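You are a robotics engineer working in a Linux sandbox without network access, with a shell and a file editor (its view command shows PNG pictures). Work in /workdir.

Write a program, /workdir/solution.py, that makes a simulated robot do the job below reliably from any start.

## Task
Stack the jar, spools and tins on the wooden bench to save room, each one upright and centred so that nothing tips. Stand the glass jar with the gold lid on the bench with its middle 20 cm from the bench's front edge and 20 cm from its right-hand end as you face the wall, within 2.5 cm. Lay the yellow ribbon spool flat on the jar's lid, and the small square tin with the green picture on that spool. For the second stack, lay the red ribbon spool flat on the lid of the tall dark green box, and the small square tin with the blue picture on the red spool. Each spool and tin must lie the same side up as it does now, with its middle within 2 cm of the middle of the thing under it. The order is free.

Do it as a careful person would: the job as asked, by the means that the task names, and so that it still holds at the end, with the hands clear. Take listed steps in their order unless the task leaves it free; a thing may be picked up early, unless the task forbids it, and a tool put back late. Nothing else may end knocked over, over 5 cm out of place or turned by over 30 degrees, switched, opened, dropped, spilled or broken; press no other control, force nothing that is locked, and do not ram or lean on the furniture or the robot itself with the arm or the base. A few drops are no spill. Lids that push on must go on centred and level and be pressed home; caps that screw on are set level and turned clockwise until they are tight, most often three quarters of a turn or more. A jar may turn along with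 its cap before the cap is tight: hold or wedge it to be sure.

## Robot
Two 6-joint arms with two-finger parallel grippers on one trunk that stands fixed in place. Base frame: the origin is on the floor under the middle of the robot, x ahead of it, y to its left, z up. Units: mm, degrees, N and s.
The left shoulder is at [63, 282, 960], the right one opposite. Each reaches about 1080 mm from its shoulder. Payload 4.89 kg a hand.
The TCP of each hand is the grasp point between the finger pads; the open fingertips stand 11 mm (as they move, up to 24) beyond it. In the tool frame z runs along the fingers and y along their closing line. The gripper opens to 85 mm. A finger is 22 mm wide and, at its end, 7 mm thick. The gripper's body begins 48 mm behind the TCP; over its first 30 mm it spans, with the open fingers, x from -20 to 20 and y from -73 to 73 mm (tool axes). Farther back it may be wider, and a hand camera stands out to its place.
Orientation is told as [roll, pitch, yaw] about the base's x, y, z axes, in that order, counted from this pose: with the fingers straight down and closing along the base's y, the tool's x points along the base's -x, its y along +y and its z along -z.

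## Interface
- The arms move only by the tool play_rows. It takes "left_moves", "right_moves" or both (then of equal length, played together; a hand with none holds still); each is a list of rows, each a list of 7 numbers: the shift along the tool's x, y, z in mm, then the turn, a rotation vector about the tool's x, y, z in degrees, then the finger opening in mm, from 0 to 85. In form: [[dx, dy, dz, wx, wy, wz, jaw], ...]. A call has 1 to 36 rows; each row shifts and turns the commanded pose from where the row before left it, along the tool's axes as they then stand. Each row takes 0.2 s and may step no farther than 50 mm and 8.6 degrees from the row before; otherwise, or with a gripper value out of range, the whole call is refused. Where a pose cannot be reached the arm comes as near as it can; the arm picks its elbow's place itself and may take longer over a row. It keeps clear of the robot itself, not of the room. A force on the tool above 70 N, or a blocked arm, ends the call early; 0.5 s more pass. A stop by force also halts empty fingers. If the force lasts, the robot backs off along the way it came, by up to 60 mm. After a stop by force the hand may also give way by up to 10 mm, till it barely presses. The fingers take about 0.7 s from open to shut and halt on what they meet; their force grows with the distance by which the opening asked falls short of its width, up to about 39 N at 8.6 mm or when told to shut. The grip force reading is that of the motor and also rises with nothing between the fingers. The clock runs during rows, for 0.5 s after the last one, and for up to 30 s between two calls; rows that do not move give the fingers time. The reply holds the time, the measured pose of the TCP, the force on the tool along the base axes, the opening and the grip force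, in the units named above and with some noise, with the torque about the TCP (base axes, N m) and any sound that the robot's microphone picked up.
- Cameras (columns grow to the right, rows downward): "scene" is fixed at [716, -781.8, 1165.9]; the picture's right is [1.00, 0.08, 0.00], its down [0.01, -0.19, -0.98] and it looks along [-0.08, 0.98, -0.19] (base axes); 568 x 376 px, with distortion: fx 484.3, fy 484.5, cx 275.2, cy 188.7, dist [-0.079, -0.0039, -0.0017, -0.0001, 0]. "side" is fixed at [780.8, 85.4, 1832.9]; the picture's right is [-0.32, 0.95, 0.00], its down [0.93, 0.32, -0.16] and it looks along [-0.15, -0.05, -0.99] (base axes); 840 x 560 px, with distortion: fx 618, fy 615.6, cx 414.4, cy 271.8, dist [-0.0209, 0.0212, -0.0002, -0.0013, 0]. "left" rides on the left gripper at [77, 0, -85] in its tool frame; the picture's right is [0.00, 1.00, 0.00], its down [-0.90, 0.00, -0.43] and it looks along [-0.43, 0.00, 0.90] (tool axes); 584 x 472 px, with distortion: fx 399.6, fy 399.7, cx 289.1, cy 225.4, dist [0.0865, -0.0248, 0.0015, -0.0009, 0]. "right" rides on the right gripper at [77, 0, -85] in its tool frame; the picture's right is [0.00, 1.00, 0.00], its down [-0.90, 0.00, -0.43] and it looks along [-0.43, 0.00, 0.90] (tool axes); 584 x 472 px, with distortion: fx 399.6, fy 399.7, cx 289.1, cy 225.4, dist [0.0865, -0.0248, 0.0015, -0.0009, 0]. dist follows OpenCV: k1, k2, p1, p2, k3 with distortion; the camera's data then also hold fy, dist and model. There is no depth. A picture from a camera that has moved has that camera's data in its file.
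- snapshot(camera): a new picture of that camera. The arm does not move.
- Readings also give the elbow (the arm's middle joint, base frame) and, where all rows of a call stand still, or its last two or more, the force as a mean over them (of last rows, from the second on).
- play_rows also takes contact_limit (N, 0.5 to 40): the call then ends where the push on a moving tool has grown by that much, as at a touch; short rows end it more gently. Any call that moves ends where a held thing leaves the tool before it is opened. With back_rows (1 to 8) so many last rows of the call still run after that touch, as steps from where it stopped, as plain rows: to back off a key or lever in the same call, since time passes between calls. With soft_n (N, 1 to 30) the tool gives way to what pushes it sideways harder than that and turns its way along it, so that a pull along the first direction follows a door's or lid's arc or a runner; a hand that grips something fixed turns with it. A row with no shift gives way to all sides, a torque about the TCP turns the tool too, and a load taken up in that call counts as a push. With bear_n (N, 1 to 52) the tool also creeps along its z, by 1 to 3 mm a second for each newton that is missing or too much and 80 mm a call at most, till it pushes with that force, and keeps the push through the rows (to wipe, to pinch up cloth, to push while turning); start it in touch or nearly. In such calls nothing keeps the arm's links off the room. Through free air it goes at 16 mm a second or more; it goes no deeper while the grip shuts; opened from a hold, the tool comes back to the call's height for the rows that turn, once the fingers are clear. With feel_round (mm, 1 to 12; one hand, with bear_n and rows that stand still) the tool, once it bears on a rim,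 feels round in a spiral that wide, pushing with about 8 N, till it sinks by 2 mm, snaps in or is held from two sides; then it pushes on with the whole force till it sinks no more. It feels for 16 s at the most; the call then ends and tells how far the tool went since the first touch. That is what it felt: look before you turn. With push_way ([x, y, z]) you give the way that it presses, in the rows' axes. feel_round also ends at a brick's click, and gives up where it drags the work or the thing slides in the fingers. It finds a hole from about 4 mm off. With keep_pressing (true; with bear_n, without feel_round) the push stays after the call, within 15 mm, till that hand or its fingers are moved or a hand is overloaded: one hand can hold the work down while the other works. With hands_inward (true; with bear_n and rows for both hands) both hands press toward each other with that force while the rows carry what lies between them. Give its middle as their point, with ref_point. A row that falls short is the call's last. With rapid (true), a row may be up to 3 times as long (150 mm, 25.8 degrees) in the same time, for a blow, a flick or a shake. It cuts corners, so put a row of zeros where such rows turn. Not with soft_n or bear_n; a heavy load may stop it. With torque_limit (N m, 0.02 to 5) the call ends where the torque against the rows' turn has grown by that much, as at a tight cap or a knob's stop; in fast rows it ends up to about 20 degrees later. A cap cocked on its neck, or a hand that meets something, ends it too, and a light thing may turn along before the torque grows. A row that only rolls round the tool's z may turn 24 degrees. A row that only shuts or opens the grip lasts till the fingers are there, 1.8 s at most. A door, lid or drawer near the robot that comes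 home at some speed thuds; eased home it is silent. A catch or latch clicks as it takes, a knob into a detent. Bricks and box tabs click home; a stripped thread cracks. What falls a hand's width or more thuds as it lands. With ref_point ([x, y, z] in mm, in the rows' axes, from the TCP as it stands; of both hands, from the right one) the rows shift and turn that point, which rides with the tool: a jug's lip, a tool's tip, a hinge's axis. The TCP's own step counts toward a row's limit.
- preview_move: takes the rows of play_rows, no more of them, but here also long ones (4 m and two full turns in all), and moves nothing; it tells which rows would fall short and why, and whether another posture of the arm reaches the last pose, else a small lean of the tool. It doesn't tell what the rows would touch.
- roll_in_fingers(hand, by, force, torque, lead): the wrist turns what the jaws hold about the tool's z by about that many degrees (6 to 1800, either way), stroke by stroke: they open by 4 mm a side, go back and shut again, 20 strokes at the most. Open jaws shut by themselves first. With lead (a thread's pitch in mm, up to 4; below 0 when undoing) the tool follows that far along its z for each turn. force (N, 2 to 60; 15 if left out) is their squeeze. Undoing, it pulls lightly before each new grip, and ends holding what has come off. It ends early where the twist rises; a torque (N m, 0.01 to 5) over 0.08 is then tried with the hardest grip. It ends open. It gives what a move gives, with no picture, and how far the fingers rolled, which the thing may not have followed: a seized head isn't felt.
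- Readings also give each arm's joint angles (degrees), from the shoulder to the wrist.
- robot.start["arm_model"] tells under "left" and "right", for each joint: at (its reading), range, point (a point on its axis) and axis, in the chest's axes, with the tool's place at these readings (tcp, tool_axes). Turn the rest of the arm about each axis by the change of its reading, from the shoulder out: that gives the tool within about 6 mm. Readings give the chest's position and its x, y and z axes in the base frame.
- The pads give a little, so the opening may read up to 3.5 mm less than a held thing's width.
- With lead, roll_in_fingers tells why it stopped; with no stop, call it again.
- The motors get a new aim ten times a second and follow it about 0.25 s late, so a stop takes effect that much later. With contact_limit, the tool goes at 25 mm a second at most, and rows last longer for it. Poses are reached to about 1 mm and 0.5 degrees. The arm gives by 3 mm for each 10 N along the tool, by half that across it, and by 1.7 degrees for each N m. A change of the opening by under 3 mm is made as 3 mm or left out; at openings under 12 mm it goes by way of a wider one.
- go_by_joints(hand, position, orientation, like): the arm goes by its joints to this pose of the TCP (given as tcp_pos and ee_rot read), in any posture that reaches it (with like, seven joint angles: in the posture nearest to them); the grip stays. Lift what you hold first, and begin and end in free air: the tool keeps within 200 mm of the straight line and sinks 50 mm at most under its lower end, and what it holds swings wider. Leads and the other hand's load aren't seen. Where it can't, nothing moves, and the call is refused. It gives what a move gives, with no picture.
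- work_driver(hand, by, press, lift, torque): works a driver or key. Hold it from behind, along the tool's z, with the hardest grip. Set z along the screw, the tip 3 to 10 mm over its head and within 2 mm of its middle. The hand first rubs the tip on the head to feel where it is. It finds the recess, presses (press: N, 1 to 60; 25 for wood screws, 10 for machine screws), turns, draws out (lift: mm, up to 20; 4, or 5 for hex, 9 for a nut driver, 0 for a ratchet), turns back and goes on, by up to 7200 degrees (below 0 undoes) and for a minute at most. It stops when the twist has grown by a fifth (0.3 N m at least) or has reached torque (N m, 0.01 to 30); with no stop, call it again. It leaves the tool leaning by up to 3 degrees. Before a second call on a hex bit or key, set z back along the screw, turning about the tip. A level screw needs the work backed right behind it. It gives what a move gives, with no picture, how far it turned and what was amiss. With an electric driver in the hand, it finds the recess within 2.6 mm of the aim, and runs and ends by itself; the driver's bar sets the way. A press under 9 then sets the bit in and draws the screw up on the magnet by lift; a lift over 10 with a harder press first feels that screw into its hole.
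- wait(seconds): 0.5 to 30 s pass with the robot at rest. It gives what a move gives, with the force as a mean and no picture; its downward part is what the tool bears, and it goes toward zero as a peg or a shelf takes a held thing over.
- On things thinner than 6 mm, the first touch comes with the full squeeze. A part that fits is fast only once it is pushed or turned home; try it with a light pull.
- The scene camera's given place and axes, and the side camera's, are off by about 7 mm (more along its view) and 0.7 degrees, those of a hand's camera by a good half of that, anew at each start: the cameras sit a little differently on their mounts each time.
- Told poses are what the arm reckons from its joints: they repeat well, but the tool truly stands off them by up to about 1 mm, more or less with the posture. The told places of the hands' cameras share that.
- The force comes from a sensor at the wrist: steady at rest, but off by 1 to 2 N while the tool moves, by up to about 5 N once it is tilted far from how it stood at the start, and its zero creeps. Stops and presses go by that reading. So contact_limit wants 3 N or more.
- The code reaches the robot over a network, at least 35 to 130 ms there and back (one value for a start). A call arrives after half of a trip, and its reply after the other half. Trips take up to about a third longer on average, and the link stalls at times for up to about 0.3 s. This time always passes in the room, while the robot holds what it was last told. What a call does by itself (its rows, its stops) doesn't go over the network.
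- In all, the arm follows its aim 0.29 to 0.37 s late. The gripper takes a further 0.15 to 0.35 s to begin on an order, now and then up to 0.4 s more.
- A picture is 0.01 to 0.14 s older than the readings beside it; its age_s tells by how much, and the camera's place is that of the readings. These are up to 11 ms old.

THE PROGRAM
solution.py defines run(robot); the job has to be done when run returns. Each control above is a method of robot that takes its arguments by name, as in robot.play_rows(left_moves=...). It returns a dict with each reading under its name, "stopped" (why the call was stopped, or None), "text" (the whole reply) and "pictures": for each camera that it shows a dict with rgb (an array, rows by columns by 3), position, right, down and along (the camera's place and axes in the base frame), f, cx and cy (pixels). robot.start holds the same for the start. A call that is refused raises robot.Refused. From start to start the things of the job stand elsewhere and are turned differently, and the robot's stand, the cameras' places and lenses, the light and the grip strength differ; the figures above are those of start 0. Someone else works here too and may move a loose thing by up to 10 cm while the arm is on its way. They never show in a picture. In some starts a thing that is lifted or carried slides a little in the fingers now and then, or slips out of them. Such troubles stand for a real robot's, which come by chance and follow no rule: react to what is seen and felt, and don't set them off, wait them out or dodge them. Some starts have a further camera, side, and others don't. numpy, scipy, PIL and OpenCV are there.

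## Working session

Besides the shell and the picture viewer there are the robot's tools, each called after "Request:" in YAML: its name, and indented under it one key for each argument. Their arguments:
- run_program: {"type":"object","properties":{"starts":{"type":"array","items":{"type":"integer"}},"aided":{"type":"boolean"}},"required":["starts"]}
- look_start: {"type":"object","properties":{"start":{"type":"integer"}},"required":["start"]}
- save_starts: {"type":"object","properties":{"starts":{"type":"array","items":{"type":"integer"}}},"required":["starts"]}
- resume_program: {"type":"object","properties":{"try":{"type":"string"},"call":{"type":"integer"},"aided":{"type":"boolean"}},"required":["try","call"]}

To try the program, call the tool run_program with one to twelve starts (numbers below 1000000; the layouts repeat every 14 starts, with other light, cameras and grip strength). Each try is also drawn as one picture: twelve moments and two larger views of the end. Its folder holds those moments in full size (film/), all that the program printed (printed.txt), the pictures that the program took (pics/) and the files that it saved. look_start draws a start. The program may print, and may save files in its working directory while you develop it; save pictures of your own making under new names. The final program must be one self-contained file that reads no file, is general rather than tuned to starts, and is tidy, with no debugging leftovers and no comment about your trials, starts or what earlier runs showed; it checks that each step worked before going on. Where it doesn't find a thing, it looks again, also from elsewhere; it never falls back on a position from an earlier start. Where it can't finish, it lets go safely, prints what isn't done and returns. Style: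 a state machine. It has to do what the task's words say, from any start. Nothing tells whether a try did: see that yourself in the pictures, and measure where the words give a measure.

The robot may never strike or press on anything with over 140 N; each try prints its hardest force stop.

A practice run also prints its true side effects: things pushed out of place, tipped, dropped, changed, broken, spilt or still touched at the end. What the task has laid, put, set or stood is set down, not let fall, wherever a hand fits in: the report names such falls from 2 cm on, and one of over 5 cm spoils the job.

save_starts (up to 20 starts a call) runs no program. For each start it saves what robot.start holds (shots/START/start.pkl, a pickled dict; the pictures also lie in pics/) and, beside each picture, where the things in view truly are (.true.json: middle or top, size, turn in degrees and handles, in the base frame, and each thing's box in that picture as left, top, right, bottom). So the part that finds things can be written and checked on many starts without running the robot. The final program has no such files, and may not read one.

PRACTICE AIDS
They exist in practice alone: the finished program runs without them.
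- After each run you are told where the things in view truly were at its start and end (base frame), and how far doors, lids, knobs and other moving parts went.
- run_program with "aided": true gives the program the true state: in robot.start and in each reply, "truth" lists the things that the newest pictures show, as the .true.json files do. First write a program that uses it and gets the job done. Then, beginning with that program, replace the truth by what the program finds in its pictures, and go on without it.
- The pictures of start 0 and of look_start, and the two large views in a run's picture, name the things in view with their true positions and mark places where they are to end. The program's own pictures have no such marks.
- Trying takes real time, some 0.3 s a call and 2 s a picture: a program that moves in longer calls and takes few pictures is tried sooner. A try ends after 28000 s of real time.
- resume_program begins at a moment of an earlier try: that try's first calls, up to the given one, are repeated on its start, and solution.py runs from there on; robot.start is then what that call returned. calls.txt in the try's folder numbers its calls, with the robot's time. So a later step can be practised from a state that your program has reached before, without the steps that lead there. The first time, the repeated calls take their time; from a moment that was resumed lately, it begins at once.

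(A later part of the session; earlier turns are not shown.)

```bash
cd /workdir && ls && wc -l parts/*.py solution.py
```

```text
aided.py
askew.py
build.py
case124.pkl
check.py
crowd.py
det.pkl
dev.py
devlog.py
dump.py
edit.py
head_explore.txt
mont.py
padcal.pkl
parts
parts_v010
parts_v014
pics
plantest.py
refcal.pkl
refcal.py
reg_nowb.pkl
reg_wb.pkl
reg_wb2.pkl
runs
scenes.pkl
shots
show.py
solution.py
start0
t_bench.py
t_blue.py
t_c2.py
t_cal.py
t_cam.py
t_case.py
t_col.py
t_corner.py
t_corner2.py
t_det.py
t_fail.py
t_level.py
t_m1.py
t_m2.py
t_m3.py
t_mc.py
t_mc2.py
t_mc3.py
t_mc4.py
t_mount.py
t_pad.py
t_poses.py
t_reach.py
t_reg.py
t_reg2.py
t_reg3.py
t_rep.py
t_slide.py
t_survey.py
t_wb.py
t_wb2.py
t_z.py
view
wb.pkl
   131 parts/a_head.py
   140 parts/b_hand.py
   214 parts/c_view.py
   195 parts/d_find.py
   129 parts/e_bench.py
   340 parts/f_plan.py
   102 parts/g_motion.py
   489 parts/h_job.py
  1797 solution.py
  3537 total
```

```bash
cd /workdir && cat parts/a_head.py parts/b_hand.py parts/c_view.py
```

```text
"""Stack the jar, two ribbon spools and two tins on the bench.

The hand cameras find the bench's corner and the things. A state machine then
moves one thing at a time: it plans a grasp that is within reach and clear of the
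neighbours, looks again before it grips and before it sets down, sets down by
touch, and measures the result.

Lengths are in mm, angles in degrees, forces in N, places in the base frame.
"""
from collections import Counter
from copy import copy
from dataclasses import dataclass, field, replace
from enum import Enum, auto
from functools import lru_cache
from itertools import islice, product

import cv2
import numpy as np
from numpy.lib.stride_tricks import sliding_window_view
from scipy import ndimage, optimize
from scipy.spatial.transform import Rotation

UP = np.array([0.0, 0.0, 1.0])
HANDS = ("left", "right")


# ---------------------------------------------------------------- the things

@dataclass(frozen=True)
class Kind:
    """What a thing is: its shape, and the half sizes of its footprint."""
    name: str
    shape: str
    half: tuple
    height: float

    @property
    def is_round(self):
        return self.shape in ("jar", "spool")


JAR = Kind("jar", "jar", (32.0, 32.0), 91.0)
BOX = Kind("dark green box", "box", (39.0, 34.0), 109.0)
YELLOW_SPOOL = Kind("yellow spool", "spool", (36.0, 36.0), 28.0)
RED_SPOOL = Kind("red spool", "spool", (36.0, 36.0), 28.0)
BLUE_SPOOL = Kind("blue spool", "spool", (36.0, 36.0), 28.0)
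GREEN_TIN = Kind("green tin", "tin", (26.0, 25.0), 18.3)
BLUE_TIN = Kind("blue tin", "tin", (25.0, 23.0), 16.0)
KINDS = (JAR, BOX, YELLOW_SPOOL, RED_SPOOL, BLUE_SPOOL, GREEN_TIN, BLUE_TIN)

# What each thing is to lie on; the jar is to stand on the bench.
SUPPORT = {JAR: None, YELLOW_SPOOL: JAR, GREEN_TIN: YELLOW_SPOOL, RED_SPOOL: BOX, BLUE_TIN: RED_SPOOL}
ORDER = tuple(SUPPORT)
JAR_INSET = 200.0


@dataclass
class Thing:
    """Where a thing is: the middle of its top face and its turn about z."""
    kind: Kind
    top: np.ndarray
    yaw: float = 0.0

    @property
    def xy(self):
        return self.top[:2]

    @property
    def foot(self):
        return self.top - self.kind.height * UP

    def shift_from(self, other):
        """About how far the rim lies from where it does in another placing of the thing."""
        period = 90 if self.kind.shape == "tin" else 180
        turn = 0 if self.kind.is_round else np.radians(abs(wrap(self.yaw - other.yaw, period)))
        return norm(self.xy - other.xy) + turn * self.kind.half[0]

    def outline(self):
        """Points round the rim of the top."""
        ring = circle_edge(1.0, GREY, 32).points
        if not self.kind.is_round:
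            ring = ring / np.abs(ring).max(axis=1, keepdims=True)
        return (ring * [*self.kind.half, 0]) @ turn_z(self.yaw).T + self.top

    def corners_above(self, z):
        """Points that span the part of the thing above height z."""
        rim = self.outline()
        return np.vstack([rim, rim - min(self.top[2] - z, self.kind.height) * UP])

    def distance(self, points):
        """Distance of points from the upright prism that the thing fills."""
        flat = (points[:, :2] - self.xy) @ turn_z(self.yaw)[:2, :2]
        if self.kind.is_round:
            beside = np.hypot(*flat.T) - self.kind.half[0]
        else:
            over = np.abs(flat) - self.kind.half
            beside = np.hypot(*np.maximum(over, 0).T) + np.minimum(over.max(axis=1), 0)
        return prism_distance(beside, points[:, 2] - self.top[2])


def block(top, half, height):
    """Something that is merely in the way."""
    return Thing(Kind("obstacle", "box", tuple(half), height), np.array(top, float))


def prism_distance(beside, above):
    outside = np.hypot(np.maximum(beside, 0), np.maximum(above, 0))
    return outside + np.minimum(np.maximum(beside, above), 0)


def turn_z(angle):
    c, s = np.cos(np.radians(angle)), np.sin(np.radians(angle))
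    return np.array([[c, -s, 0], [s, c, 0], [0, 0, 1]])


def turn_by(rotation_vector):
    return Rotation.from_rotvec(rotation_vector, degrees=True).as_matrix()


def box_corners(spans):
    return np.array(list(product(*spans)), float)


def wrap(angle, period=360.0):
    return (angle + period / 2) % period - period / 2


def norm(vector):
    return float(np.linalg.norm(vector))


# ------------------------------------------------------- the hands and arms

OPEN = 85.0
CAMERA = np.array([77.0, 0.0, -85.0])
POINTING_DOWN = np.diag([-1.0, 1.0, -1.0])


@dataclass(frozen=True)
class Pose:
    """A TCP pose whose closing line is level.

    yaw is the heading from the camera to the fingers; a positive tilt swings the
    fingers toward that heading.
    """
    at: np.ndarray
    yaw: float
    tilt: float

    @property
    def axes(self):
        c, s = np.cos(np.radians(self.tilt)), np.sin(np.radians(self.tilt))
        lean = np.array([[c, 0, -s], [0, 1, 0], [s, 0, c]])
        return turn_z(self.yaw) @ lean @ POINTING_DOWN

    def shifted(self, shift):
        return replace(self, at=self.at + shift)

    def backed_off(self, distance):
        return self.shifted(-distance * self.axes[:, 2])

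    def at_height(self, z):
        return replace(self, at=np.array([*self.at[:2], z]))

    def toward(self, other, share):
        return Pose(self.at + share * (other.at - self.at),
                    self.yaw + share * (other.yaw - self.yaw),
                    self.tilt + share * (other.tilt - self.tilt))

    def place(self, tool_points):
        return tool_points @ self.axes.T + self.at


def poses_of(left, right):
    """A pose for each hand, from (x, y, z, yaw)."""
    return {hand: Pose(np.array(numbers[:3], float), numbers[3], 0.0)
            for hand, numbers in zip(HANDS, (left, right))}


REST = poses_of((480, 480, 1150, 0), (480, -480, 1150, 0))


def tip_length(opening):
    """How far the fingertips stand beyond the TCP; they swing on 57 mm links."""
    return 57.15 * np.sqrt(1 - (opening / 114.3 - 0.0924) ** 2) - 32.4


def finger_boxes(opening):
    """The fingers and their links, as (x, y, z) spans in the tool frame."""
    inner, tip = opening / 2, tip_length(opening)
    boxes = []
    for side in (-1, 1):
        boxes += [((-11, 11), (side * inner, side * (inner + 8)), (tip - 37, tip)),
                  ((-11, 11), (side * (inner + 8), side * (inner + 14)), (tip - 42, tip - 7)),
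                  ((-19, 19), (side * inner, side * (inner + 17)), (-60, tip - 39)),
                  ((-14, 14), (side * (inner + 17), side * (inner + 33)), (-60, tip - 45)),
                  ((-14, 14), (side * 42, side * max(70, inner + 32)), (-95, -60))]
    return boxes


@lru_cache(maxsize=None)
def hand_points(opening):
    """Points all over the hand's surface, in the tool frame."""
    palm = ((-20, 20), (-42, 42), (-100, -49))
    camera = ((62, 100), (-15, 15), (-116, -82))
    stalk = ((38, 62), (-7, 7), (-126, -102))
    rear_block = ((-57, -33), (-22, 22), (-120, -82))
    points = []
    for box in [*finger_boxes(opening), palm, camera, stalk, rear_block]:
        spans = [np.linspace(a, b, int(abs(b - a) / 10) + 2) for a, b in box]
        grid = np.stack(np.meshgrid(*spans, indexing="ij"), axis=-1)
        shell = np.ones(grid.shape[:3], bool)
        shell[1:-1, 1:-1, 1:-1] = False
        points.append(grid[shell])
    round_about = np.linspace(0, 2 * np.pi, 24, endpoint=False)
    for z in range(-100, -241, -20):
        points.append(np.c_[39 * np.cos(round_about), 39 * np.sin(round_about), np.full(24, z)])
    return np.vstack(points)


class ArmModel:
    """Reach and bulk of one arm with its elbow up, from the robot's arm model."""
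    LINK_RADIUS = 55.0

    def __init__(self, hand, start):
        model = start["arm_model"][hand]
        point = np.array(model["point"], float)
        normal = np.array(model["axis"][1], float)
        in_plane = point - np.outer((point - point[0]) @ normal, normal)
        self.shoulder = point[0] + start["chest position"]
        self.upper = norm(in_plane[3] - in_plane[1])
        self.fore = norm(in_plane[4] - in_plane[3])
        self.side = float((point[6] - point[0]) @ normal)
        roll_axis = np.array(model["axis"][6], float)
        self.wrist = norm(np.cross(point[5] - point[6], roll_axis))
        self.tool = abs(float((model["tcp"] - point[5]) @ roll_axis))

    def heading(self, place):
        """The direction in which the arm points when its wrist is over a place."""
        x, y = place[:2] - self.shoulder[:2]
        return np.degrees(np.arctan2(y, x) - np.arcsin(np.clip(self.side / np.hypot(x, y), -1, 1)))

    def links(self, pose):
        """Points along the wrist and forearm, or None if the pose is out of easy reach."""
        axes = pose.axes
        wrist = pose.at - self.tool * axes[:, 2]
        heading = self.heading(wrist)
        normal = turn_z(heading)[:, 1]
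        outward = np.cross(axes[:, 2], normal)
        if norm(outward) < 0.6:
            return None
        outward /= norm(outward)
        roll = np.degrees(np.arctan2(axes[:, 1] @ -outward, -axes[:, 0] @ outward))
        if abs(roll) > 165 or abs(roll - (pose.yaw - heading)) > 90:
            return None
        knee = wrist - self.wrist * outward
        end = knee - self.side * normal
        span = norm(end - self.shoulder)
        if not 300 < span < self.upper + self.fore - 12:
            return None
        along = (end - self.shoulder) / span
        foot = (span ** 2 + self.upper ** 2 - self.fore ** 2) / (2 * span)
        elbow = (self.shoulder + foot * along
                 + np.sqrt(self.upper ** 2 - foot ** 2) * np.cross(along, normal))
        return np.vstack([np.linspace(wrist, knee, 3), np.linspace(knee, end, 4),
                          np.linspace(end, elbow, 9)])

    def reaches(self, *poses):
        return all(self.links(pose) is not None for pose in poses)


# ------------------------------------------------------- pictures and edges

GREY = np.full(3, 1 / 3)
GLARE = 238     # a pixel that is this bright in red, green and blue tells nothing


@dataclass
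class Calibration:
    """How a camera is shifted and turned from its told place, and the gains that undo its colour cast."""
    mount: np.ndarray = field(default_factory=lambda: np.zeros(6))
    gains: np.ndarray = field(default_factory=lambda: np.ones(3, np.float32))


class View:
    """One picture of a hand camera, with the pose of the camera and of its hand."""

    def __init__(self, picture, tcp, tool_axes, gap):
        self.lens = picture
        self.rgb = np.asarray(picture["rgb"], np.float32)
        self.origin = np.array(picture["position"], float)
        self.axes = np.array([picture[axis] for axis in ("right", "down", "along")], float)
        self.tcp, self.tool_axes, self.gap = tcp, tool_axes, gap
        self.hidden = np.zeros(self.rgb.shape[:2], np.uint8)

    def in_tool_frame(self):
        view = copy(self)
        view.origin = (self.origin - self.tcp) @ self.tool_axes
        view.axes = self.axes @ self.tool_axes
        return view

    def corrected(self, calibration):
        """The view from the camera's true place, in true colours, with the fingers masked."""
        view, mount = copy(self), calibration.mount
        view.rgb = np.minimum(self.rgb * calibration.gains, 255)
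        view.origin = self.origin + self.tool_axes @ mount[:3]
        view.axes = self.axes @ turn_by(self.tool_axes @ mount[3:]).T
        return view.behind(box_corners(box) @ self.tool_axes.T + self.tcp
                           for box in finger_boxes(self.gap))

    def behind(self, bodies):
        """The view with these convex bodies, given by their corners, masked."""
        view = copy(self)
        view.hidden = self.hidden.copy()
        for corners in bodies:
            if ((corners - self.origin) @ self.axes[2]).min() > -20:
                outline = cv2.convexHull(self.project(corners).round().astype(np.int32))
                cv2.fillConvexPoly(view.hidden, outline, 1)
        return view

    def project(self, points):
        lens = self.lens
        k1, k2, p1, p2, k3 = lens.get("dist", np.zeros(5))
        seen = (points - self.origin) @ self.axes.T
        x, y = np.moveaxis(np.clip(seen[..., :2] / np.maximum(seen[..., 2:], 1.0), -1.2, 1.2), -1, 0)
        r2 = x * x + y * y
        bulge = 1 + r2 * (k1 + r2 * (k2 + r2 * k3))
        column = x * bulge + 2 * p1 * x * y + p2 * (r2 + 2 * x * x)
        row = y * bulge + 2 * p2 * x * y + p1 * (r2 + 2 * y * y)
        return np.stack([lens["f"] * column + lens["cx"],
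                         lens.get("fy", lens["f"]) * row + lens["cy"]], axis=-1)

    def sample(self, pixels):
        """Colours at a grid of pixels, and which of them are in plain view."""
        pixels = pixels.astype(np.float32)
        colours = cv2.remap(self.rgb, pixels, None, cv2.INTER_LINEAR, borderMode=cv2.BORDER_REPLICATE)
        hidden = cv2.remap(self.hidden, pixels, None, cv2.INTER_NEAREST, borderValue=1)
        return colours, hidden == 0

    def from_above(self, xs, ys, z):
        """The level plane at height z, as a picture indexed by x and y."""
        return self.sample(self.project(np.stack(np.broadcast_arrays(xs[:, None], ys, z), axis=-1)))

    def pixel_size(self, point):
        return norm(point - self.origin) / self.lens["f"]


@dataclass
class Edge:
    """Points on an edge, the ways along and across it, and how the colour changes across.

    Each row of changes weighs red, green and blue; any one of them may show the edge.
    """
    points: np.ndarray
    along: np.ndarray
    across: np.ndarray
    changes: np.ndarray

    def moved(self, axes, shift):
        return Edge(self.points @ axes.T + shift, self.along @ axes.T, self.across @ axes.T, self.changes)


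def line_edge(start, end, across, changes, count):
    along = np.subtract(end, start) / norm(np.subtract(end, start))
    return Edge(np.linspace(start, end, count), np.tile(along, (count, 1)),
                np.tile(np.array(across, float), (count, 1)), np.atleast_2d(changes))


def circle_edge(radius, changes, count=48):
    about = np.linspace(0, 2 * np.pi, count, endpoint=False)
    across = np.c_[np.cos(about), np.sin(about), np.zeros(count)]
    return Edge(radius * across, np.cross(UP, across), across, np.atleast_2d(changes))


def rectangle_edge(half, changes, middle=(0, 0), count=10):
    along = np.linspace(-0.85, 0.85, count)
    points, across = [], []
    for x, y in ((1, 0), (-1, 0), (0, 1), (0, -1)):
        points += [(middle[0] + half[0] * (x + y * s), middle[1] + half[1] * (y + x * s), 0) for s in along]
        across += [(x, y, 0)] * count
    return Edge(np.array(points, float), np.cross(UP, across), np.array(across, float), np.atleast_2d(changes))


def trace_edge(view, edge, reach):
    """Looks across an edge for where it really is, up to reach pixels either way.

    Gives the pixels found, the picture's normals there, the contrast (0 where
    nothing was found) and which points are in plain view.
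    """
    pixels = view.project(edge.points)
    along = view.project(edge.points + edge.along) - pixels
    normals = along[:, ::-1] * [1, -1] / np.maximum(np.hypot(*along.T), 1e-6)[:, None]
    outward = view.project(edge.points + edge.across) - pixels
    normals *= np.sign((normals * outward).sum(axis=1))[:, None]
    steps = np.arange(-reach - 2, reach + 2.1, 0.5)
    lines = pixels[:, None] + steps[:, None] * normals[:, None]
    sideways = normals[:, None, ::-1] * [1, -1]
    samples = [view.sample(lines + offset * sideways) for offset in (-1, 0, 1)]
    colours = sum(colours for colours, _ in samples) / 3
    close = np.abs(steps) <= 2
    visible = samples[1][1][:, close].all(axis=1) & (colours[:, close].min(axis=(1, 2)) < GLARE)
    slope = ndimage.gaussian_filter1d(colours, 1.6, axis=1, order=1) * 2
    response = (slope @ edge.changes.T).max(axis=2) * samples[1][1]
    is_peak = np.zeros(response.shape, bool)
    is_peak[:, 3:-3] = (response[:, 3:-3] >= response[:, 2:-4]) & (response[:, 3:-3] > response[:, 4:-2])
    liking = np.where(is_peak, response * np.exp(-0.5 * (steps / reach) ** 2), 0)
    best = np.clip(liking.argmax(axis=1), 1, len(steps) - 2)
    before, peak, after = (response[np.arange(len(best)), best + k] for k in (-1, 0, 1))
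    fine = np.clip((after - before) / np.maximum(2 * (2 * peak - before - after), 1e-6), -1, 1)
    found = pixels + (steps[best] + fine / 2)[:, None] * normals
    return found, normals, np.where(visible & (liking.max(axis=1) > 0), peak, 0), visible


def fit_edges(views, edges_at, guess, spread, reaches=(5, 3, 2), slack=1.2):
    """Adjusts a model's numbers till its edges lie on those in the views.

    edges_at(numbers) gives the model's edges; spread tells how far each number may
    stray from the guess. Gives the numbers, the share of the edges that is in plain
    view, and the share of that which lies within slack pixels of a seen edge.
    """
    guess, spread = np.array(guess, float), np.array(spread, float)
    numbers = guess
    for reach in reaches:
        traces = [trace_edge(view, edge, reach) for view in views for edge in edges_at(numbers)]
        found, normals, contrast, visible = map(np.concatenate, zip(*traces))
        weight = contrast / (contrast + 4)

        def offsets(trial):
            points = np.vstack([edge.points for edge in edges_at(trial)])
            return ((np.vstack([view.project(points) for view in views]) - found) * normals).sum(axis=1)

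        def misfit(trial):
            off = offsets(trial) / (reach / 4)
            return np.r_[weight * off / (1 + off ** 2) ** 0.4, (trial - guess) / spread]

        numbers = optimize.least_squares(misfit, numbers, x_scale=spread, max_nfev=12).x
    matched = (np.abs(offsets(numbers)) < slack) & (contrast > 1.5)
    return numbers, visible.mean(), matched.sum() / max(visible.sum(), 1)


# --------------------------------------------------- calibrating the cameras

def pad_edges(gap):
    """The outlines of the grey finger plates that face the camera, in the tool frame."""
    root, end = tip_length(gap) - 37.2, tip_length(gap) - 3.0
    edges = []
    for side in (-1, 1):
        inner, outer = side * (gap / 2 + 1.55), side * (gap / 2 + 6.7)
        first, last = inner + side * 0.8, outer - side * 0.8
        edges += [line_edge((11, inner, root + 1), (11, inner, end - 1), (0, -side, 0), -GREY, 16),
                  line_edge((11, outer, root + 1), (11, outer, end - 10), (0, side, 0), -GREY, 12),
                  line_edge((11, first, root), (11, last, root), (0, 0, -1), -GREY, 8),
                  line_edge((11, first, end), (11, last, end), (0, 0, 1), [GREY, -GREY, (0.7, 0, -0.7)], 8)]
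    return edges


def calibrate(views):
    """Finds a camera's mount and colour cast from the grey plates on its fingers."""
    views = [view.in_tool_frame() for view in views]
    camera, axes = np.mean([view.origin for view in views], axis=0), np.mean([view.axes for view in views], axis=0)
    for view in views:
        view.origin, view.axes = camera, axes
    edges = pad_edges(np.mean([view.gap for view in views]))
    points = np.vstack([edge.points for edge in edges])
    across = np.vstack([edge.across for edge in edges])
    steps = np.arange(-15, 15.1, 1.25)
    shifts = np.stack(np.meshgrid(steps, steps, steps), axis=-1).reshape(-1, 1, 3)
    blurred = copy(views[0])
    blurred.rgb = cv2.GaussianBlur(np.median([view.rgb for view in views], axis=0), (0, 0), 2)
    inside, outside = (blurred.sample(blurred.project(points + way * across - shifts))[0] for way in (-1, 1))
    greyness = [colours.min(axis=2) - np.ptp(colours, axis=2) for colours in (inside, outside)]
    shift = shifts[np.tanh((greyness[0] - greyness[1]) / 40).sum(axis=1).argmax(), 0]

    def edges_at(mount):
        turn = turn_by(-mount[3:])
        return [edge.moved(turn, camera - turn @ (camera + mount[:3])) for edge in edges]

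    mount, _, matched = fit_edges(views, edges_at, [*shift, 0, 0, 0], [4, 4, 4, 0.12, 0.12, 0.12], (8, 5, 3))
    if matched < 0.5:
        return Calibration()
    plates = np.vstack([edge.points - 2.5 * edge.across for edge in edges_at(mount)])
    grey = np.median([view.sample(view.project(plates)[None])[0][0] for view in views], axis=(0, 1))
    return Calibration(mount, grey.max() / grey)
```

```bash
cd /workdir && cat parts/d_find.py parts/e_bench.py parts/g_motion.py
```

```text
# ------------------------------------------------------------ finding things

@dataclass(frozen=True)
class Tint:
    """A range of hue, saturation and brightness."""
    hue: tuple
    saturation: tuple
    brightness: tuple = (0.2, 1.0)

    def covers(self, colours):
        hue, saturation, brightness = cv2.split(cv2.cvtColor(colours / 255, cv2.COLOR_RGB2HSV))
        return (((hue - self.hue[0]) % 360 <= self.hue[1] - self.hue[0])
                & (self.saturation[0] <= saturation) & (saturation <= self.saturation[1])
                & (self.brightness[0] <= brightness) & (brightness <= self.brightness[1] + 1e-3))


YELLOW = Tint((37, 70), (0.14, 0.8))
RED = Tint((-28, 7), (0.3, 0.9))
BLUE = Tint((172, 240), (0.06, 0.9))
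LEAF_GREEN = Tint((62, 140), (0.17, 0.8))
DARK_GREEN = Tint((60, 190), (0.03, 0.4), (0.15, 0.8))
PALE = Tint((0, 360), (0.0, 0.24), (0.4, 1.0))


@dataclass
class Face:
    """The top of a thing: its edges, and patches (tint, points) of which the first is the telltale."""
    edges: list
    patches: list
    turns: range
    sure_quality: float

    def edges_at(self, numbers):
        return [edge.moved(turn_z(numbers[3]), numbers[:3]) for edge in self.edges]


def ring_patch(*radii):
    return np.vstack([circle_edge(radius, GREY, 16).points for radius in radii])


def block_patch(xs, ys):
    return box_corners([np.linspace(*xs, 5), np.linspace(*ys, 5), [0]])


def spool_face(tint, missing):
    """A white flange with a coloured label, which lacks the light that missing weighs."""
    missing = np.array(missing)
    edges = [circle_edge(36, -missing), circle_edge(32.8, missing), circle_edge(10.1, -missing, 24)]
    return Face(edges, [(tint, ring_patch(14, 23, 28)), (PALE, ring_patch(2, 6))], range(1), 0.6)


def box_face():
    """A patterned dark green lid with a red ribbon across it and a white price label."""
    redder = np.array([0.9, -0.9, 0])
    edges = [rectangle_edge((38.3, 33.6), [redder, GREY]),
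             line_edge((8.2, -30, 0), (8.2, 30, 0), (1, 0, 0), redder, 12),
             line_edge((19.5, -30, 0), (19.5, 30, 0), (-1, 0, 0), redder, 12),
             rectangle_edge((15.1, 7.2), -GREY, (-14.1, -14.7), 5)]
    green = np.vstack([block_patch((-33, 3), (0, 28)), block_patch((25, 33), (-28, 28))])
    patches = [(PALE, block_patch((-25, -3), (-18, -11))), (DARK_GREEN, green),
               (RED, block_patch((12, 16), (-28, 28)))]
    return Face(edges, patches, range(0, 360, 6), 0.58)


def green_tin_face():
    """A metal frame round a pale picture of two leaves."""
    edges = [rectangle_edge((25.5, 24.2), [-GREY, (0, 0.4, -0.7)]),
             rectangle_edge((20.4, 19.4), [-GREY, (0, -0.8, 0.8)])]
    leaves = np.vstack([block_patch((4, 12), (2, 7)), block_patch((-12, -4), (2, 7))])
    return Face(edges, [(LEAF_GREEN, leaves), (PALE, block_patch((-16, 16), (-17, -12))),
                        (PALE, block_patch((-16, 16), (13, 17)))], range(0, 360, 6), 0.5)


def blue_tin_face():
    """A metal frame round a blue picture."""
    edges = [rectangle_edge((19.5, 17.6), (0.7, 0, -0.7), count=16),
             rectangle_edge((24.3, 22.2), [-GREY, (0.7, -0.7, 0)], count=6)]
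    return Face(edges, [(BLUE, block_patch((-15, 15), (-13, 13)))], range(0, 180, 6), 0.55)


FACES = {JAR: Face([circle_edge(26.9, (0.2, -0.9, 0.7))],
                   [(YELLOW, ring_patch(13, 21)), (YELLOW, ring_patch(2, 6))], range(1), 0.76),
         BOX: box_face(),
         YELLOW_SPOOL: spool_face(YELLOW, (0, 0, 1)),
         RED_SPOOL: spool_face(RED, (0, 0.5, 0.5)),
         BLUE_SPOOL: spool_face(BLUE, (0.7, 0.3, 0)),
         GREEN_TIN: green_tin_face(),
         BLUE_TIN: blue_tin_face()}


def tinted_spots(view, face, z):
    """Places on the plane at height z where a blob of the face's telltale tint stands out."""
    cell = 2.5
    middle = view.origin + view.axes[2] * (z - view.origin[2]) / min(view.axes[2, 2], -0.5)
    span = min(1.1 * (view.origin[2] - z), 450)
    xs, ys = (centre + np.arange(-span, span, cell) for centre in middle[:2])
    colours, visible = view.from_above(xs, ys, z)
    telltale, *others = [(tint.covers(colours) & visible).astype(np.float32) for tint, _ in face.patches]
    points = face.patches[0][1]
    size = np.linalg.norm(points - points.mean(axis=0), axis=1).max() / cell
    blob = cv2.GaussianBlur(telltale, (0, 0), 0.6 * size) - cv2.GaussianBlur(telltale, (0, 0), 1.3 * size)
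    for tinted in others:
        blob *= np.minimum(cv2.GaussianBlur(tinted, (0, 0), 20 / cell) / 0.12, 1)
    peaks = np.argwhere((blob == ndimage.maximum_filter(blob, int(1.5 * size))) & (blob > 0.03))
    return [np.array([xs[i], ys[j], z]) for i, j in sorted(peaks, key=lambda ij: -blob[tuple(ij)])[:4]]


def best_placing(view, face, spot):
    """The place and turn near a spot at which the face's edges and patches fit best."""
    cell, half = 1.25, 66
    grid = np.arange(-half, half + 1) * cell
    colours, visible = view.from_above(spot[0] + grid, spot[1] + grid, spot[2])
    slopes = [ndimage.gaussian_filter(colours, (1.1, 1.1, 0), order=order) * visible[..., None]
              for order in ((1, 0, 0), (0, 1, 0))]
    edge_maps = [[np.moveaxis(slope @ edge.changes.T, -1, 0) for slope in slopes] for edge in face.edges]
    patch_maps = [np.where(visible, tint.covers(colours), 0.4) for tint, _ in face.patches]
    shifts = np.arange(-20, 21)

    def around(image, points):
        i, j = np.round(points[:, :2] / cell).astype(int).T + half + shifts[0]
        return sliding_window_view(image, (len(shifts),) * 2, axis=(-2, -1))[..., i, j, :, :]

    scores = []
    for yaw in face.turns:
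        responses = []
        for edge, (along_x, along_y) in zip(face.edges_at([0, 0, 0, yaw]), edge_maps):
            x, y = edge.across.T[:2, :, None, None].astype(np.float32)
            rise = (x * around(along_x, edge.points) + y * around(along_y, edge.points)).max(axis=0)
            responses.append(rise / (np.abs(rise) + 6))
        tints = [around(image, points @ turn_z(yaw).T).mean(axis=0)
                 for image, (_, points) in zip(patch_maps, face.patches)]
        scores.append(np.vstack(responses).mean(axis=0) + 0.6 * np.mean(tints, axis=0))
    turn, i, j = np.unravel_index(np.argmax(scores), np.shape(scores))
    return np.array([spot[0] + shifts[i] * cell, spot[1] + shifts[j] * cell, spot[2], face.turns[turn]])


@dataclass
class Sighting:
    """A thing as one view shows it; steepness is 1 for a look from straight above."""
    thing: Thing
    quality: float
    steepness: float

    @property
    def is_sure(self):
        return self.quality >= FACES[self.thing.kind].sure_quality


def most_trusted(sightings):
    """The best sighting of the place that most views agree on, or None."""
    def trust(found):
        return sum((2 if other is found else 1) * other.quality * other.steepness
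                   for other in sightings if norm(other.thing.top - found.thing.top) < 15)

    return max(sightings, key=trust, default=None)


def sight_at(view, kind, spot, z_doubt):
    """Fits a thing's face near a spot. Gives a sighting, or None if it isn't there."""
    face = FACES[kind]
    pixel = view.pixel_size(spot)
    reaches = np.maximum((2.2 / pixel, 1.2 / pixel, 0.9 / pixel), (2.5, 2, 2))
    numbers, in_view, matched = fit_edges([view], face.edges_at, best_placing(view, face, spot),
                                          [10, 10, z_doubt, 10], reaches, max(1.0, 0.6 / pixel))
    shares = []
    for tint, points in face.patches:
        colours, visible = view.sample(view.project(points @ turn_z(numbers[3]).T + numbers[:3])[None])
        if visible.mean() > 0.25:
            shares.append(np.maximum(tint.covers(colours), 0.6 * (colours.min(axis=2) > GLARE))[visible].mean())
    if in_view < 0.3 or not shares or min(shares) < 0.2:
        return None
    quality = matched * np.mean(shares) * min(1.0, 0.3 + 0.9 * in_view)
    ray = view.origin - numbers[:3]
    return Sighting(Thing(kind, numbers[:3], numbers[3]), quality, ray[2] / norm(ray))


def sight(view, kind, z, others=(), expected=None, z_doubt=0.3):
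    """Looks for a thing whose top is at height z, which others may partly hide.

    A poorer fit will do close to where the thing is expected than elsewhere.
    """
    if view.origin[2] < z + 35:
        return None
    view = view.behind(other.corners_above(z) for other in others
                       if other.kind != kind and other.top[2] > z + 4)
    near = None if expected is None else sight_at(view, kind, np.array([*expected[:2], z]), z_doubt)
    if near and near.is_sure:
        return near
    sightings = [sight_at(view, kind, spot, z_doubt) for spot in tinted_spots(view, FACES[kind], z)]
    sightings = [found for found in sightings if found and found.is_sure]
    if near and near.quality > 0.7 * FACES[kind].sure_quality and norm(near.thing.xy - expected[:2]) < 12:
        sightings.append(near)
    return max(sightings, key=lambda found: found.quality, default=None)


# ---------------------------------------------------------- finding the bench

def grain(view, xs, ys, z):
    """The fine pattern of a level plane, evened out in contrast; 0 where it is not in view."""
    colours, visible = view.from_above(xs, ys, z)
    shade = np.log(colours.sum(axis=2) + 20)
    fine = cv2.GaussianBlur(shade, (0, 0), 0.8) - cv2.GaussianBlur(shade, (0, 0), 2.0)
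    fine /= np.sqrt(cv2.GaussianBlur(fine ** 2, (0, 0), 3.0) + 1e-6)
    visible = cv2.erode(visible.astype(np.uint8), np.ones((5, 5)))
    return fine * visible, visible.astype(np.float32)


def agreement(views, xs, ys, z):
    """For each cell of a level plane: the summed agreement of all pairs of views, and their number."""
    grains, visibles = map(np.array, zip(*(grain(view, xs, ys, z) for view in views)))
    return [(part.sum(axis=0) ** 2 - (part ** 2).sum(axis=0)) / 2 for part in (grains, visibles)]


def ground_grid(views, cell):
    """Places that span what the views look at."""
    aims = np.array([view.origin + 450 * view.axes[2] for view in views])
    low, high = aims.min(axis=0) - 330, aims.max(axis=0) + 330
    return np.arange(low[0], high[0], cell), np.arange(low[1], high[1], cell)


def find_level(views):
    """The height of the plane on which the views show the same wood grain, or None."""
    xs, ys = ground_grid(views, 3.0)
    highest = min(view.origin[2] for view in views) - 220

    def likeness(levels):
        return np.array([total.sum() / (pairs.sum() + 1000)
                         for total, pairs in (agreement(views, xs, ys, z) for z in levels)])

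    levels = np.arange(highest - 440, highest, 6.0)
    levels = levels[likeness(levels).argmax()] + np.arange(-5.0, 5.1, 1.0)
    scores = likeness(levels)
    return float(levels[scores.argmax()]) if scores.max() > 0.1 else None


def find_corner(views):
    """The bench's front right corner and the bench's turn, or None.

    Only on the bench do the views agree at its level; the floor beyond shifts between them.
    """
    level = find_level(views)
    if level is None:
        return None
    xs, ys = ground_grid(views, 2.0)
    total, pairs = agreement(views, xs, ys, level)
    seen = pairs > 0
    likeness = total / np.maximum(pairs, 1)
    typical = np.percentile(cv2.blur(likeness, (25, 25))[seen], 80)
    votes = (likeness - typical / 2) * seen
    middle = np.array([xs.mean(), ys.mean()])
    options = []
    for yaw in np.arange(-12, 12.1, 0.5):
        turned = ndimage.rotate(votes, -yaw, reshape=False, order=1)
        beyond = turned[::-1, ::-1].cumsum(axis=0).cumsum(axis=1)[::-1, ::-1]
        options.append((beyond.max(), yaw, *np.unravel_index(beyond.argmax(), beyond.shape)))
    _, yaw, i, j = max(options)
    turned = ndimage.rotate(votes, -yaw, reshape=False, order=1) / (typical / 2)
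    front_strip, end_strip = turned[max(i - 15, 0):i, j:j + 125], turned[i:i + 125, max(j - 15, 0):j]
    if max(front_strip.sum(), end_strip.sum()) > -400 or turned[i:i + 60, j:j + 60].sum() < 900:
        return None
    return fit_corner(views, level, middle + turn_z(yaw)[:2, :2] @ ([xs[i], ys[j]] - middle), yaw)


def fit_corner(views, level, corner, yaw):
    """The corner and turn, near a rough guess, at which all views show the bench's two edges."""
    offsets, stretches = np.arange(-22.0, 22.1), np.arange(20.0, 300.0, 2.5).reshape(7, -1)
    across, along = np.meshgrid(offsets, stretches.ravel(), indexing="ij")

    def strongest_line(points):
        strengths = []
        for view in views:
            colours, visible = view.sample(view.project(points))
            slope = ndimage.gaussian_filter1d(np.log(colours + 10), 1.0, axis=0, order=1)
            steps = np.linalg.norm(slope.reshape(len(offsets), *stretches.shape, 3).mean(axis=2), axis=2)
            seen = visible.reshape(len(offsets), *stretches.shape).all(axis=(0, 2))
            strengths.append(np.where(seen, steps / (steps + 0.05), np.nan))
        enough = np.isfinite(strengths).sum(axis=0) >= 2
        strength = (np.nan_to_num(strengths, nan=1.0).min(axis=0) * enough).sum(axis=1)
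        strength *= np.exp(-0.5 * (offsets / 25) ** 2)
        return strength.max(), offsets[strength.argmax()]

    options = []
    for trial in yaw + np.arange(-4, 4.1, 0.25):
        turn = turn_z(trial)
        lines = [strongest_line(np.stack([x, y, 0 * x], axis=-1) @ turn.T + [*corner, level])
                 for x, y in ((across, along), (along, across))]
        strength, shift = zip(*lines)
        options.append((sum(strength), corner + turn[:2, :2] @ shift, trial))
    return max(options, key=lambda option: option[0])[1:]


def unlike_wood(view, xs, ys, z, wood):
    """Where a level plane is seen in a colour other than the wood's, and where it is seen at all."""
    colours, visible = view.from_above(xs, ys, z)
    ratio = np.log((colours + 8) / (wood + 8))
    return (np.ptp(ratio, axis=2) > 0.3) | (np.abs(ratio.mean(axis=2)) > 0.55), visible


def find_clutter(scene, views):
    """Blocks that cover whatever else stands on the bench: where no view sees wood."""
    cell, tile, layer = 5.0, 8, 15.0
    views = [view.behind(thing.corners_above(scene.level) for thing in scene.things.values()) for view in views]
    xs, ys = ground_grid(views, cell)
    on_bench = scene.inset(np.stack(np.meshgrid(xs, ys, indexing="ij"), axis=-1)) > 10
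    views = [view for view in views if (view.from_above(xs, ys, scene.level)[1] & on_bench).sum() > 1000]
    floors = [view.from_above(xs, ys, scene.level) for view in views]
    woods = [np.median(colours[visible & on_bench], axis=0) for colours, visible in floors]
    filled, heights = on_bench, np.zeros(on_bench.shape)
    for height in np.arange(layer / 2, 6 * layer, layer):
        odd, visible = map(np.array, zip(*(unlike_wood(view, xs, ys, scene.level + height, wood)
                                           for view, wood in zip(views, woods))))
        filled = ndimage.binary_opening(filled & (odd | ~visible).all(axis=0) & (visible.sum(axis=0) >= 2))
        heights += layer * filled
    blocks = []
    for i, j in product(range(0, len(xs), tile), range(0, len(ys), tile)):
        part = heights[i:i + tile, j:j + tile]
        if part.any():
            places = np.argwhere(part) * cell + [xs[i], ys[j]]
            half = np.ptp(places, axis=0) / 2 + cell
            middle = places.min(axis=0) + half - cell
            blocks.append(block([*middle, scene.level + part.max()], half, part.max()))
    return blocks


# -------------------------------------------------------------------- motion

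ROWS_PER_CALL = 36


class Arms:
    """Moves the arms, keeps their latest readings and takes their pictures."""

    def __init__(self, robot):
        self.robot = robot
        self.reading = robot.start
        self.models = {hand: ArmModel(hand, robot.start) for hand in HANDS}
        self.jaw = dict.fromkeys(HANDS, OPEN)
        self.yaw = dict.fromkeys(HANDS, 0.0)

    def place(self, hand):
        return np.array(self.reading[f"{hand}_tcp_pos"], float)

    def axes(self, hand):
        turn = Rotation.from_euler("xyz", self.reading[f"{hand}_ee_rot"], degrees=True)
        return turn.as_matrix() @ POINTING_DOWN

    def gap(self, hand):
        return self.reading[f"{hand}_finger_gap"]

    def pose(self, hand):
        axes = self.axes(hand)
        yaw = np.degrees(np.arctan2(-axes[0, 1], axes[1, 1]))
        tilt = np.degrees(np.arctan2(-axes[2, 0], -axes[2, 2]))
        return Pose(self.place(hand), self.yaw[hand] + wrap(yaw - self.yaw[hand]), tilt)

    def view(self, hand):
        picture = self.robot.snapshot(camera=hand)["pictures"][hand]
        return View(picture, self.place(hand), self.axes(hand), self.gap(hand))

    def rows(self, hand, poses):
        """The rows that lead from the measured pose through these poses."""
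        at, axes = self.place(hand), self.axes(hand)
        rows = []
        for pose in poses:
            turn = Rotation.from_matrix(axes.T @ pose.axes).as_rotvec(degrees=True)
            rows.append([float(value) for value in (*(pose.at - at) @ axes, *turn, self.jaw[hand])])
            at, axes = pose.at, pose.axes
        return rows

    def play(self, paths, **options):
        """Plays each hand's poses, one a row. Tells whether the last was reached."""
        count = max(len(poses) for poses in paths.values())
        paths = {hand: poses + poses[-1:] * (count - len(poses)) for hand, poses in paths.items()}
        for first in range(0, count, ROWS_PER_CALL):
            part = {hand: poses[first:first + ROWS_PER_CALL] for hand, poses in paths.items()}
            moves = {f"{hand}_moves": self.rows(hand, poses) for hand, poses in part.items()}
            self.reading = self.robot.play_rows(**moves, **options)
            for hand, poses in part.items():
                self.yaw[hand] = min(poses, key=lambda pose: norm(pose.at - self.place(hand))
                                     + 100 * norm(pose.axes - self.axes(hand))).yaw
            if self.reading["stopped"] or not all(self.is_at(hand, poses[-1]) for hand, poses in part.items()):
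                return False
        return True

    def is_at(self, hand, pose):
        return norm(pose.at - self.place(hand)) < 5 and norm(pose.axes - self.axes(hand)) < 0.04

    def eased(self, hand, legs, step):
        """Poses along the legs, at most step apart, that slow down toward the end of each leg."""
        poses, start = [], self.pose(hand)
        for leg in legs:
            numbers = np.array([[*pose.at, pose.yaw, pose.tilt] for pose in [start, *leg]])
            changes = np.diff(numbers, axis=0)
            lengths = np.maximum(np.linalg.norm(changes[:, :3], axis=1) / step,
                                 np.linalg.norm(changes[:, 3:], axis=1) / min(step / 2.5, 6.5))
            along = np.r_[0, np.cumsum(lengths + 1e-6)]
            if along[-1] > 0.05 or leg is legs[-1]:
                shares = np.linspace(0, 1, int(1.5 * along[-1]) + 2)[1:]
                for stage in along[-1] * shares ** 2 * (3 - 2 * shares):
                    *at, yaw, tilt = (np.interp(stage, along, column) for column in numbers.T)
                    poses.append(Pose(np.array(at), yaw, tilt))
                start = leg[-1]
        return poses

    def follow(self, hand, legs, step=42.0):
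        return self.play({hand: self.eased(hand, legs, step)})

    def go(self, hand, goal, step=25.0):
        return self.follow(hand, [[goal]], step)

    def go_both(self, goals):
        return self.play({hand: self.eased(hand, [[goal]], 42.0) for hand, goal in goals.items()})

    def feel_toward(self, hand, goal, step, force):
        """Goes straight to a pose unless something stops it. Tells whether something did."""
        start = self.pose(hand)
        count = int(max(norm(goal.at - start.at) / step, abs(goal.yaw - start.yaw) / 3)) + 1
        poses = [start.toward(goal, (row + 1) / count) for row in range(count)]
        self.play({hand: poses}, contact_limit=force)
        return bool(self.reading["stopped"])

    def set_jaw(self, hand, opening):
        self.jaw[hand] = float(opening)
        self.reading = self.robot.play_rows(**{f"{hand}_moves": [[0.0] * 6 + [self.jaw[hand]]]})
```

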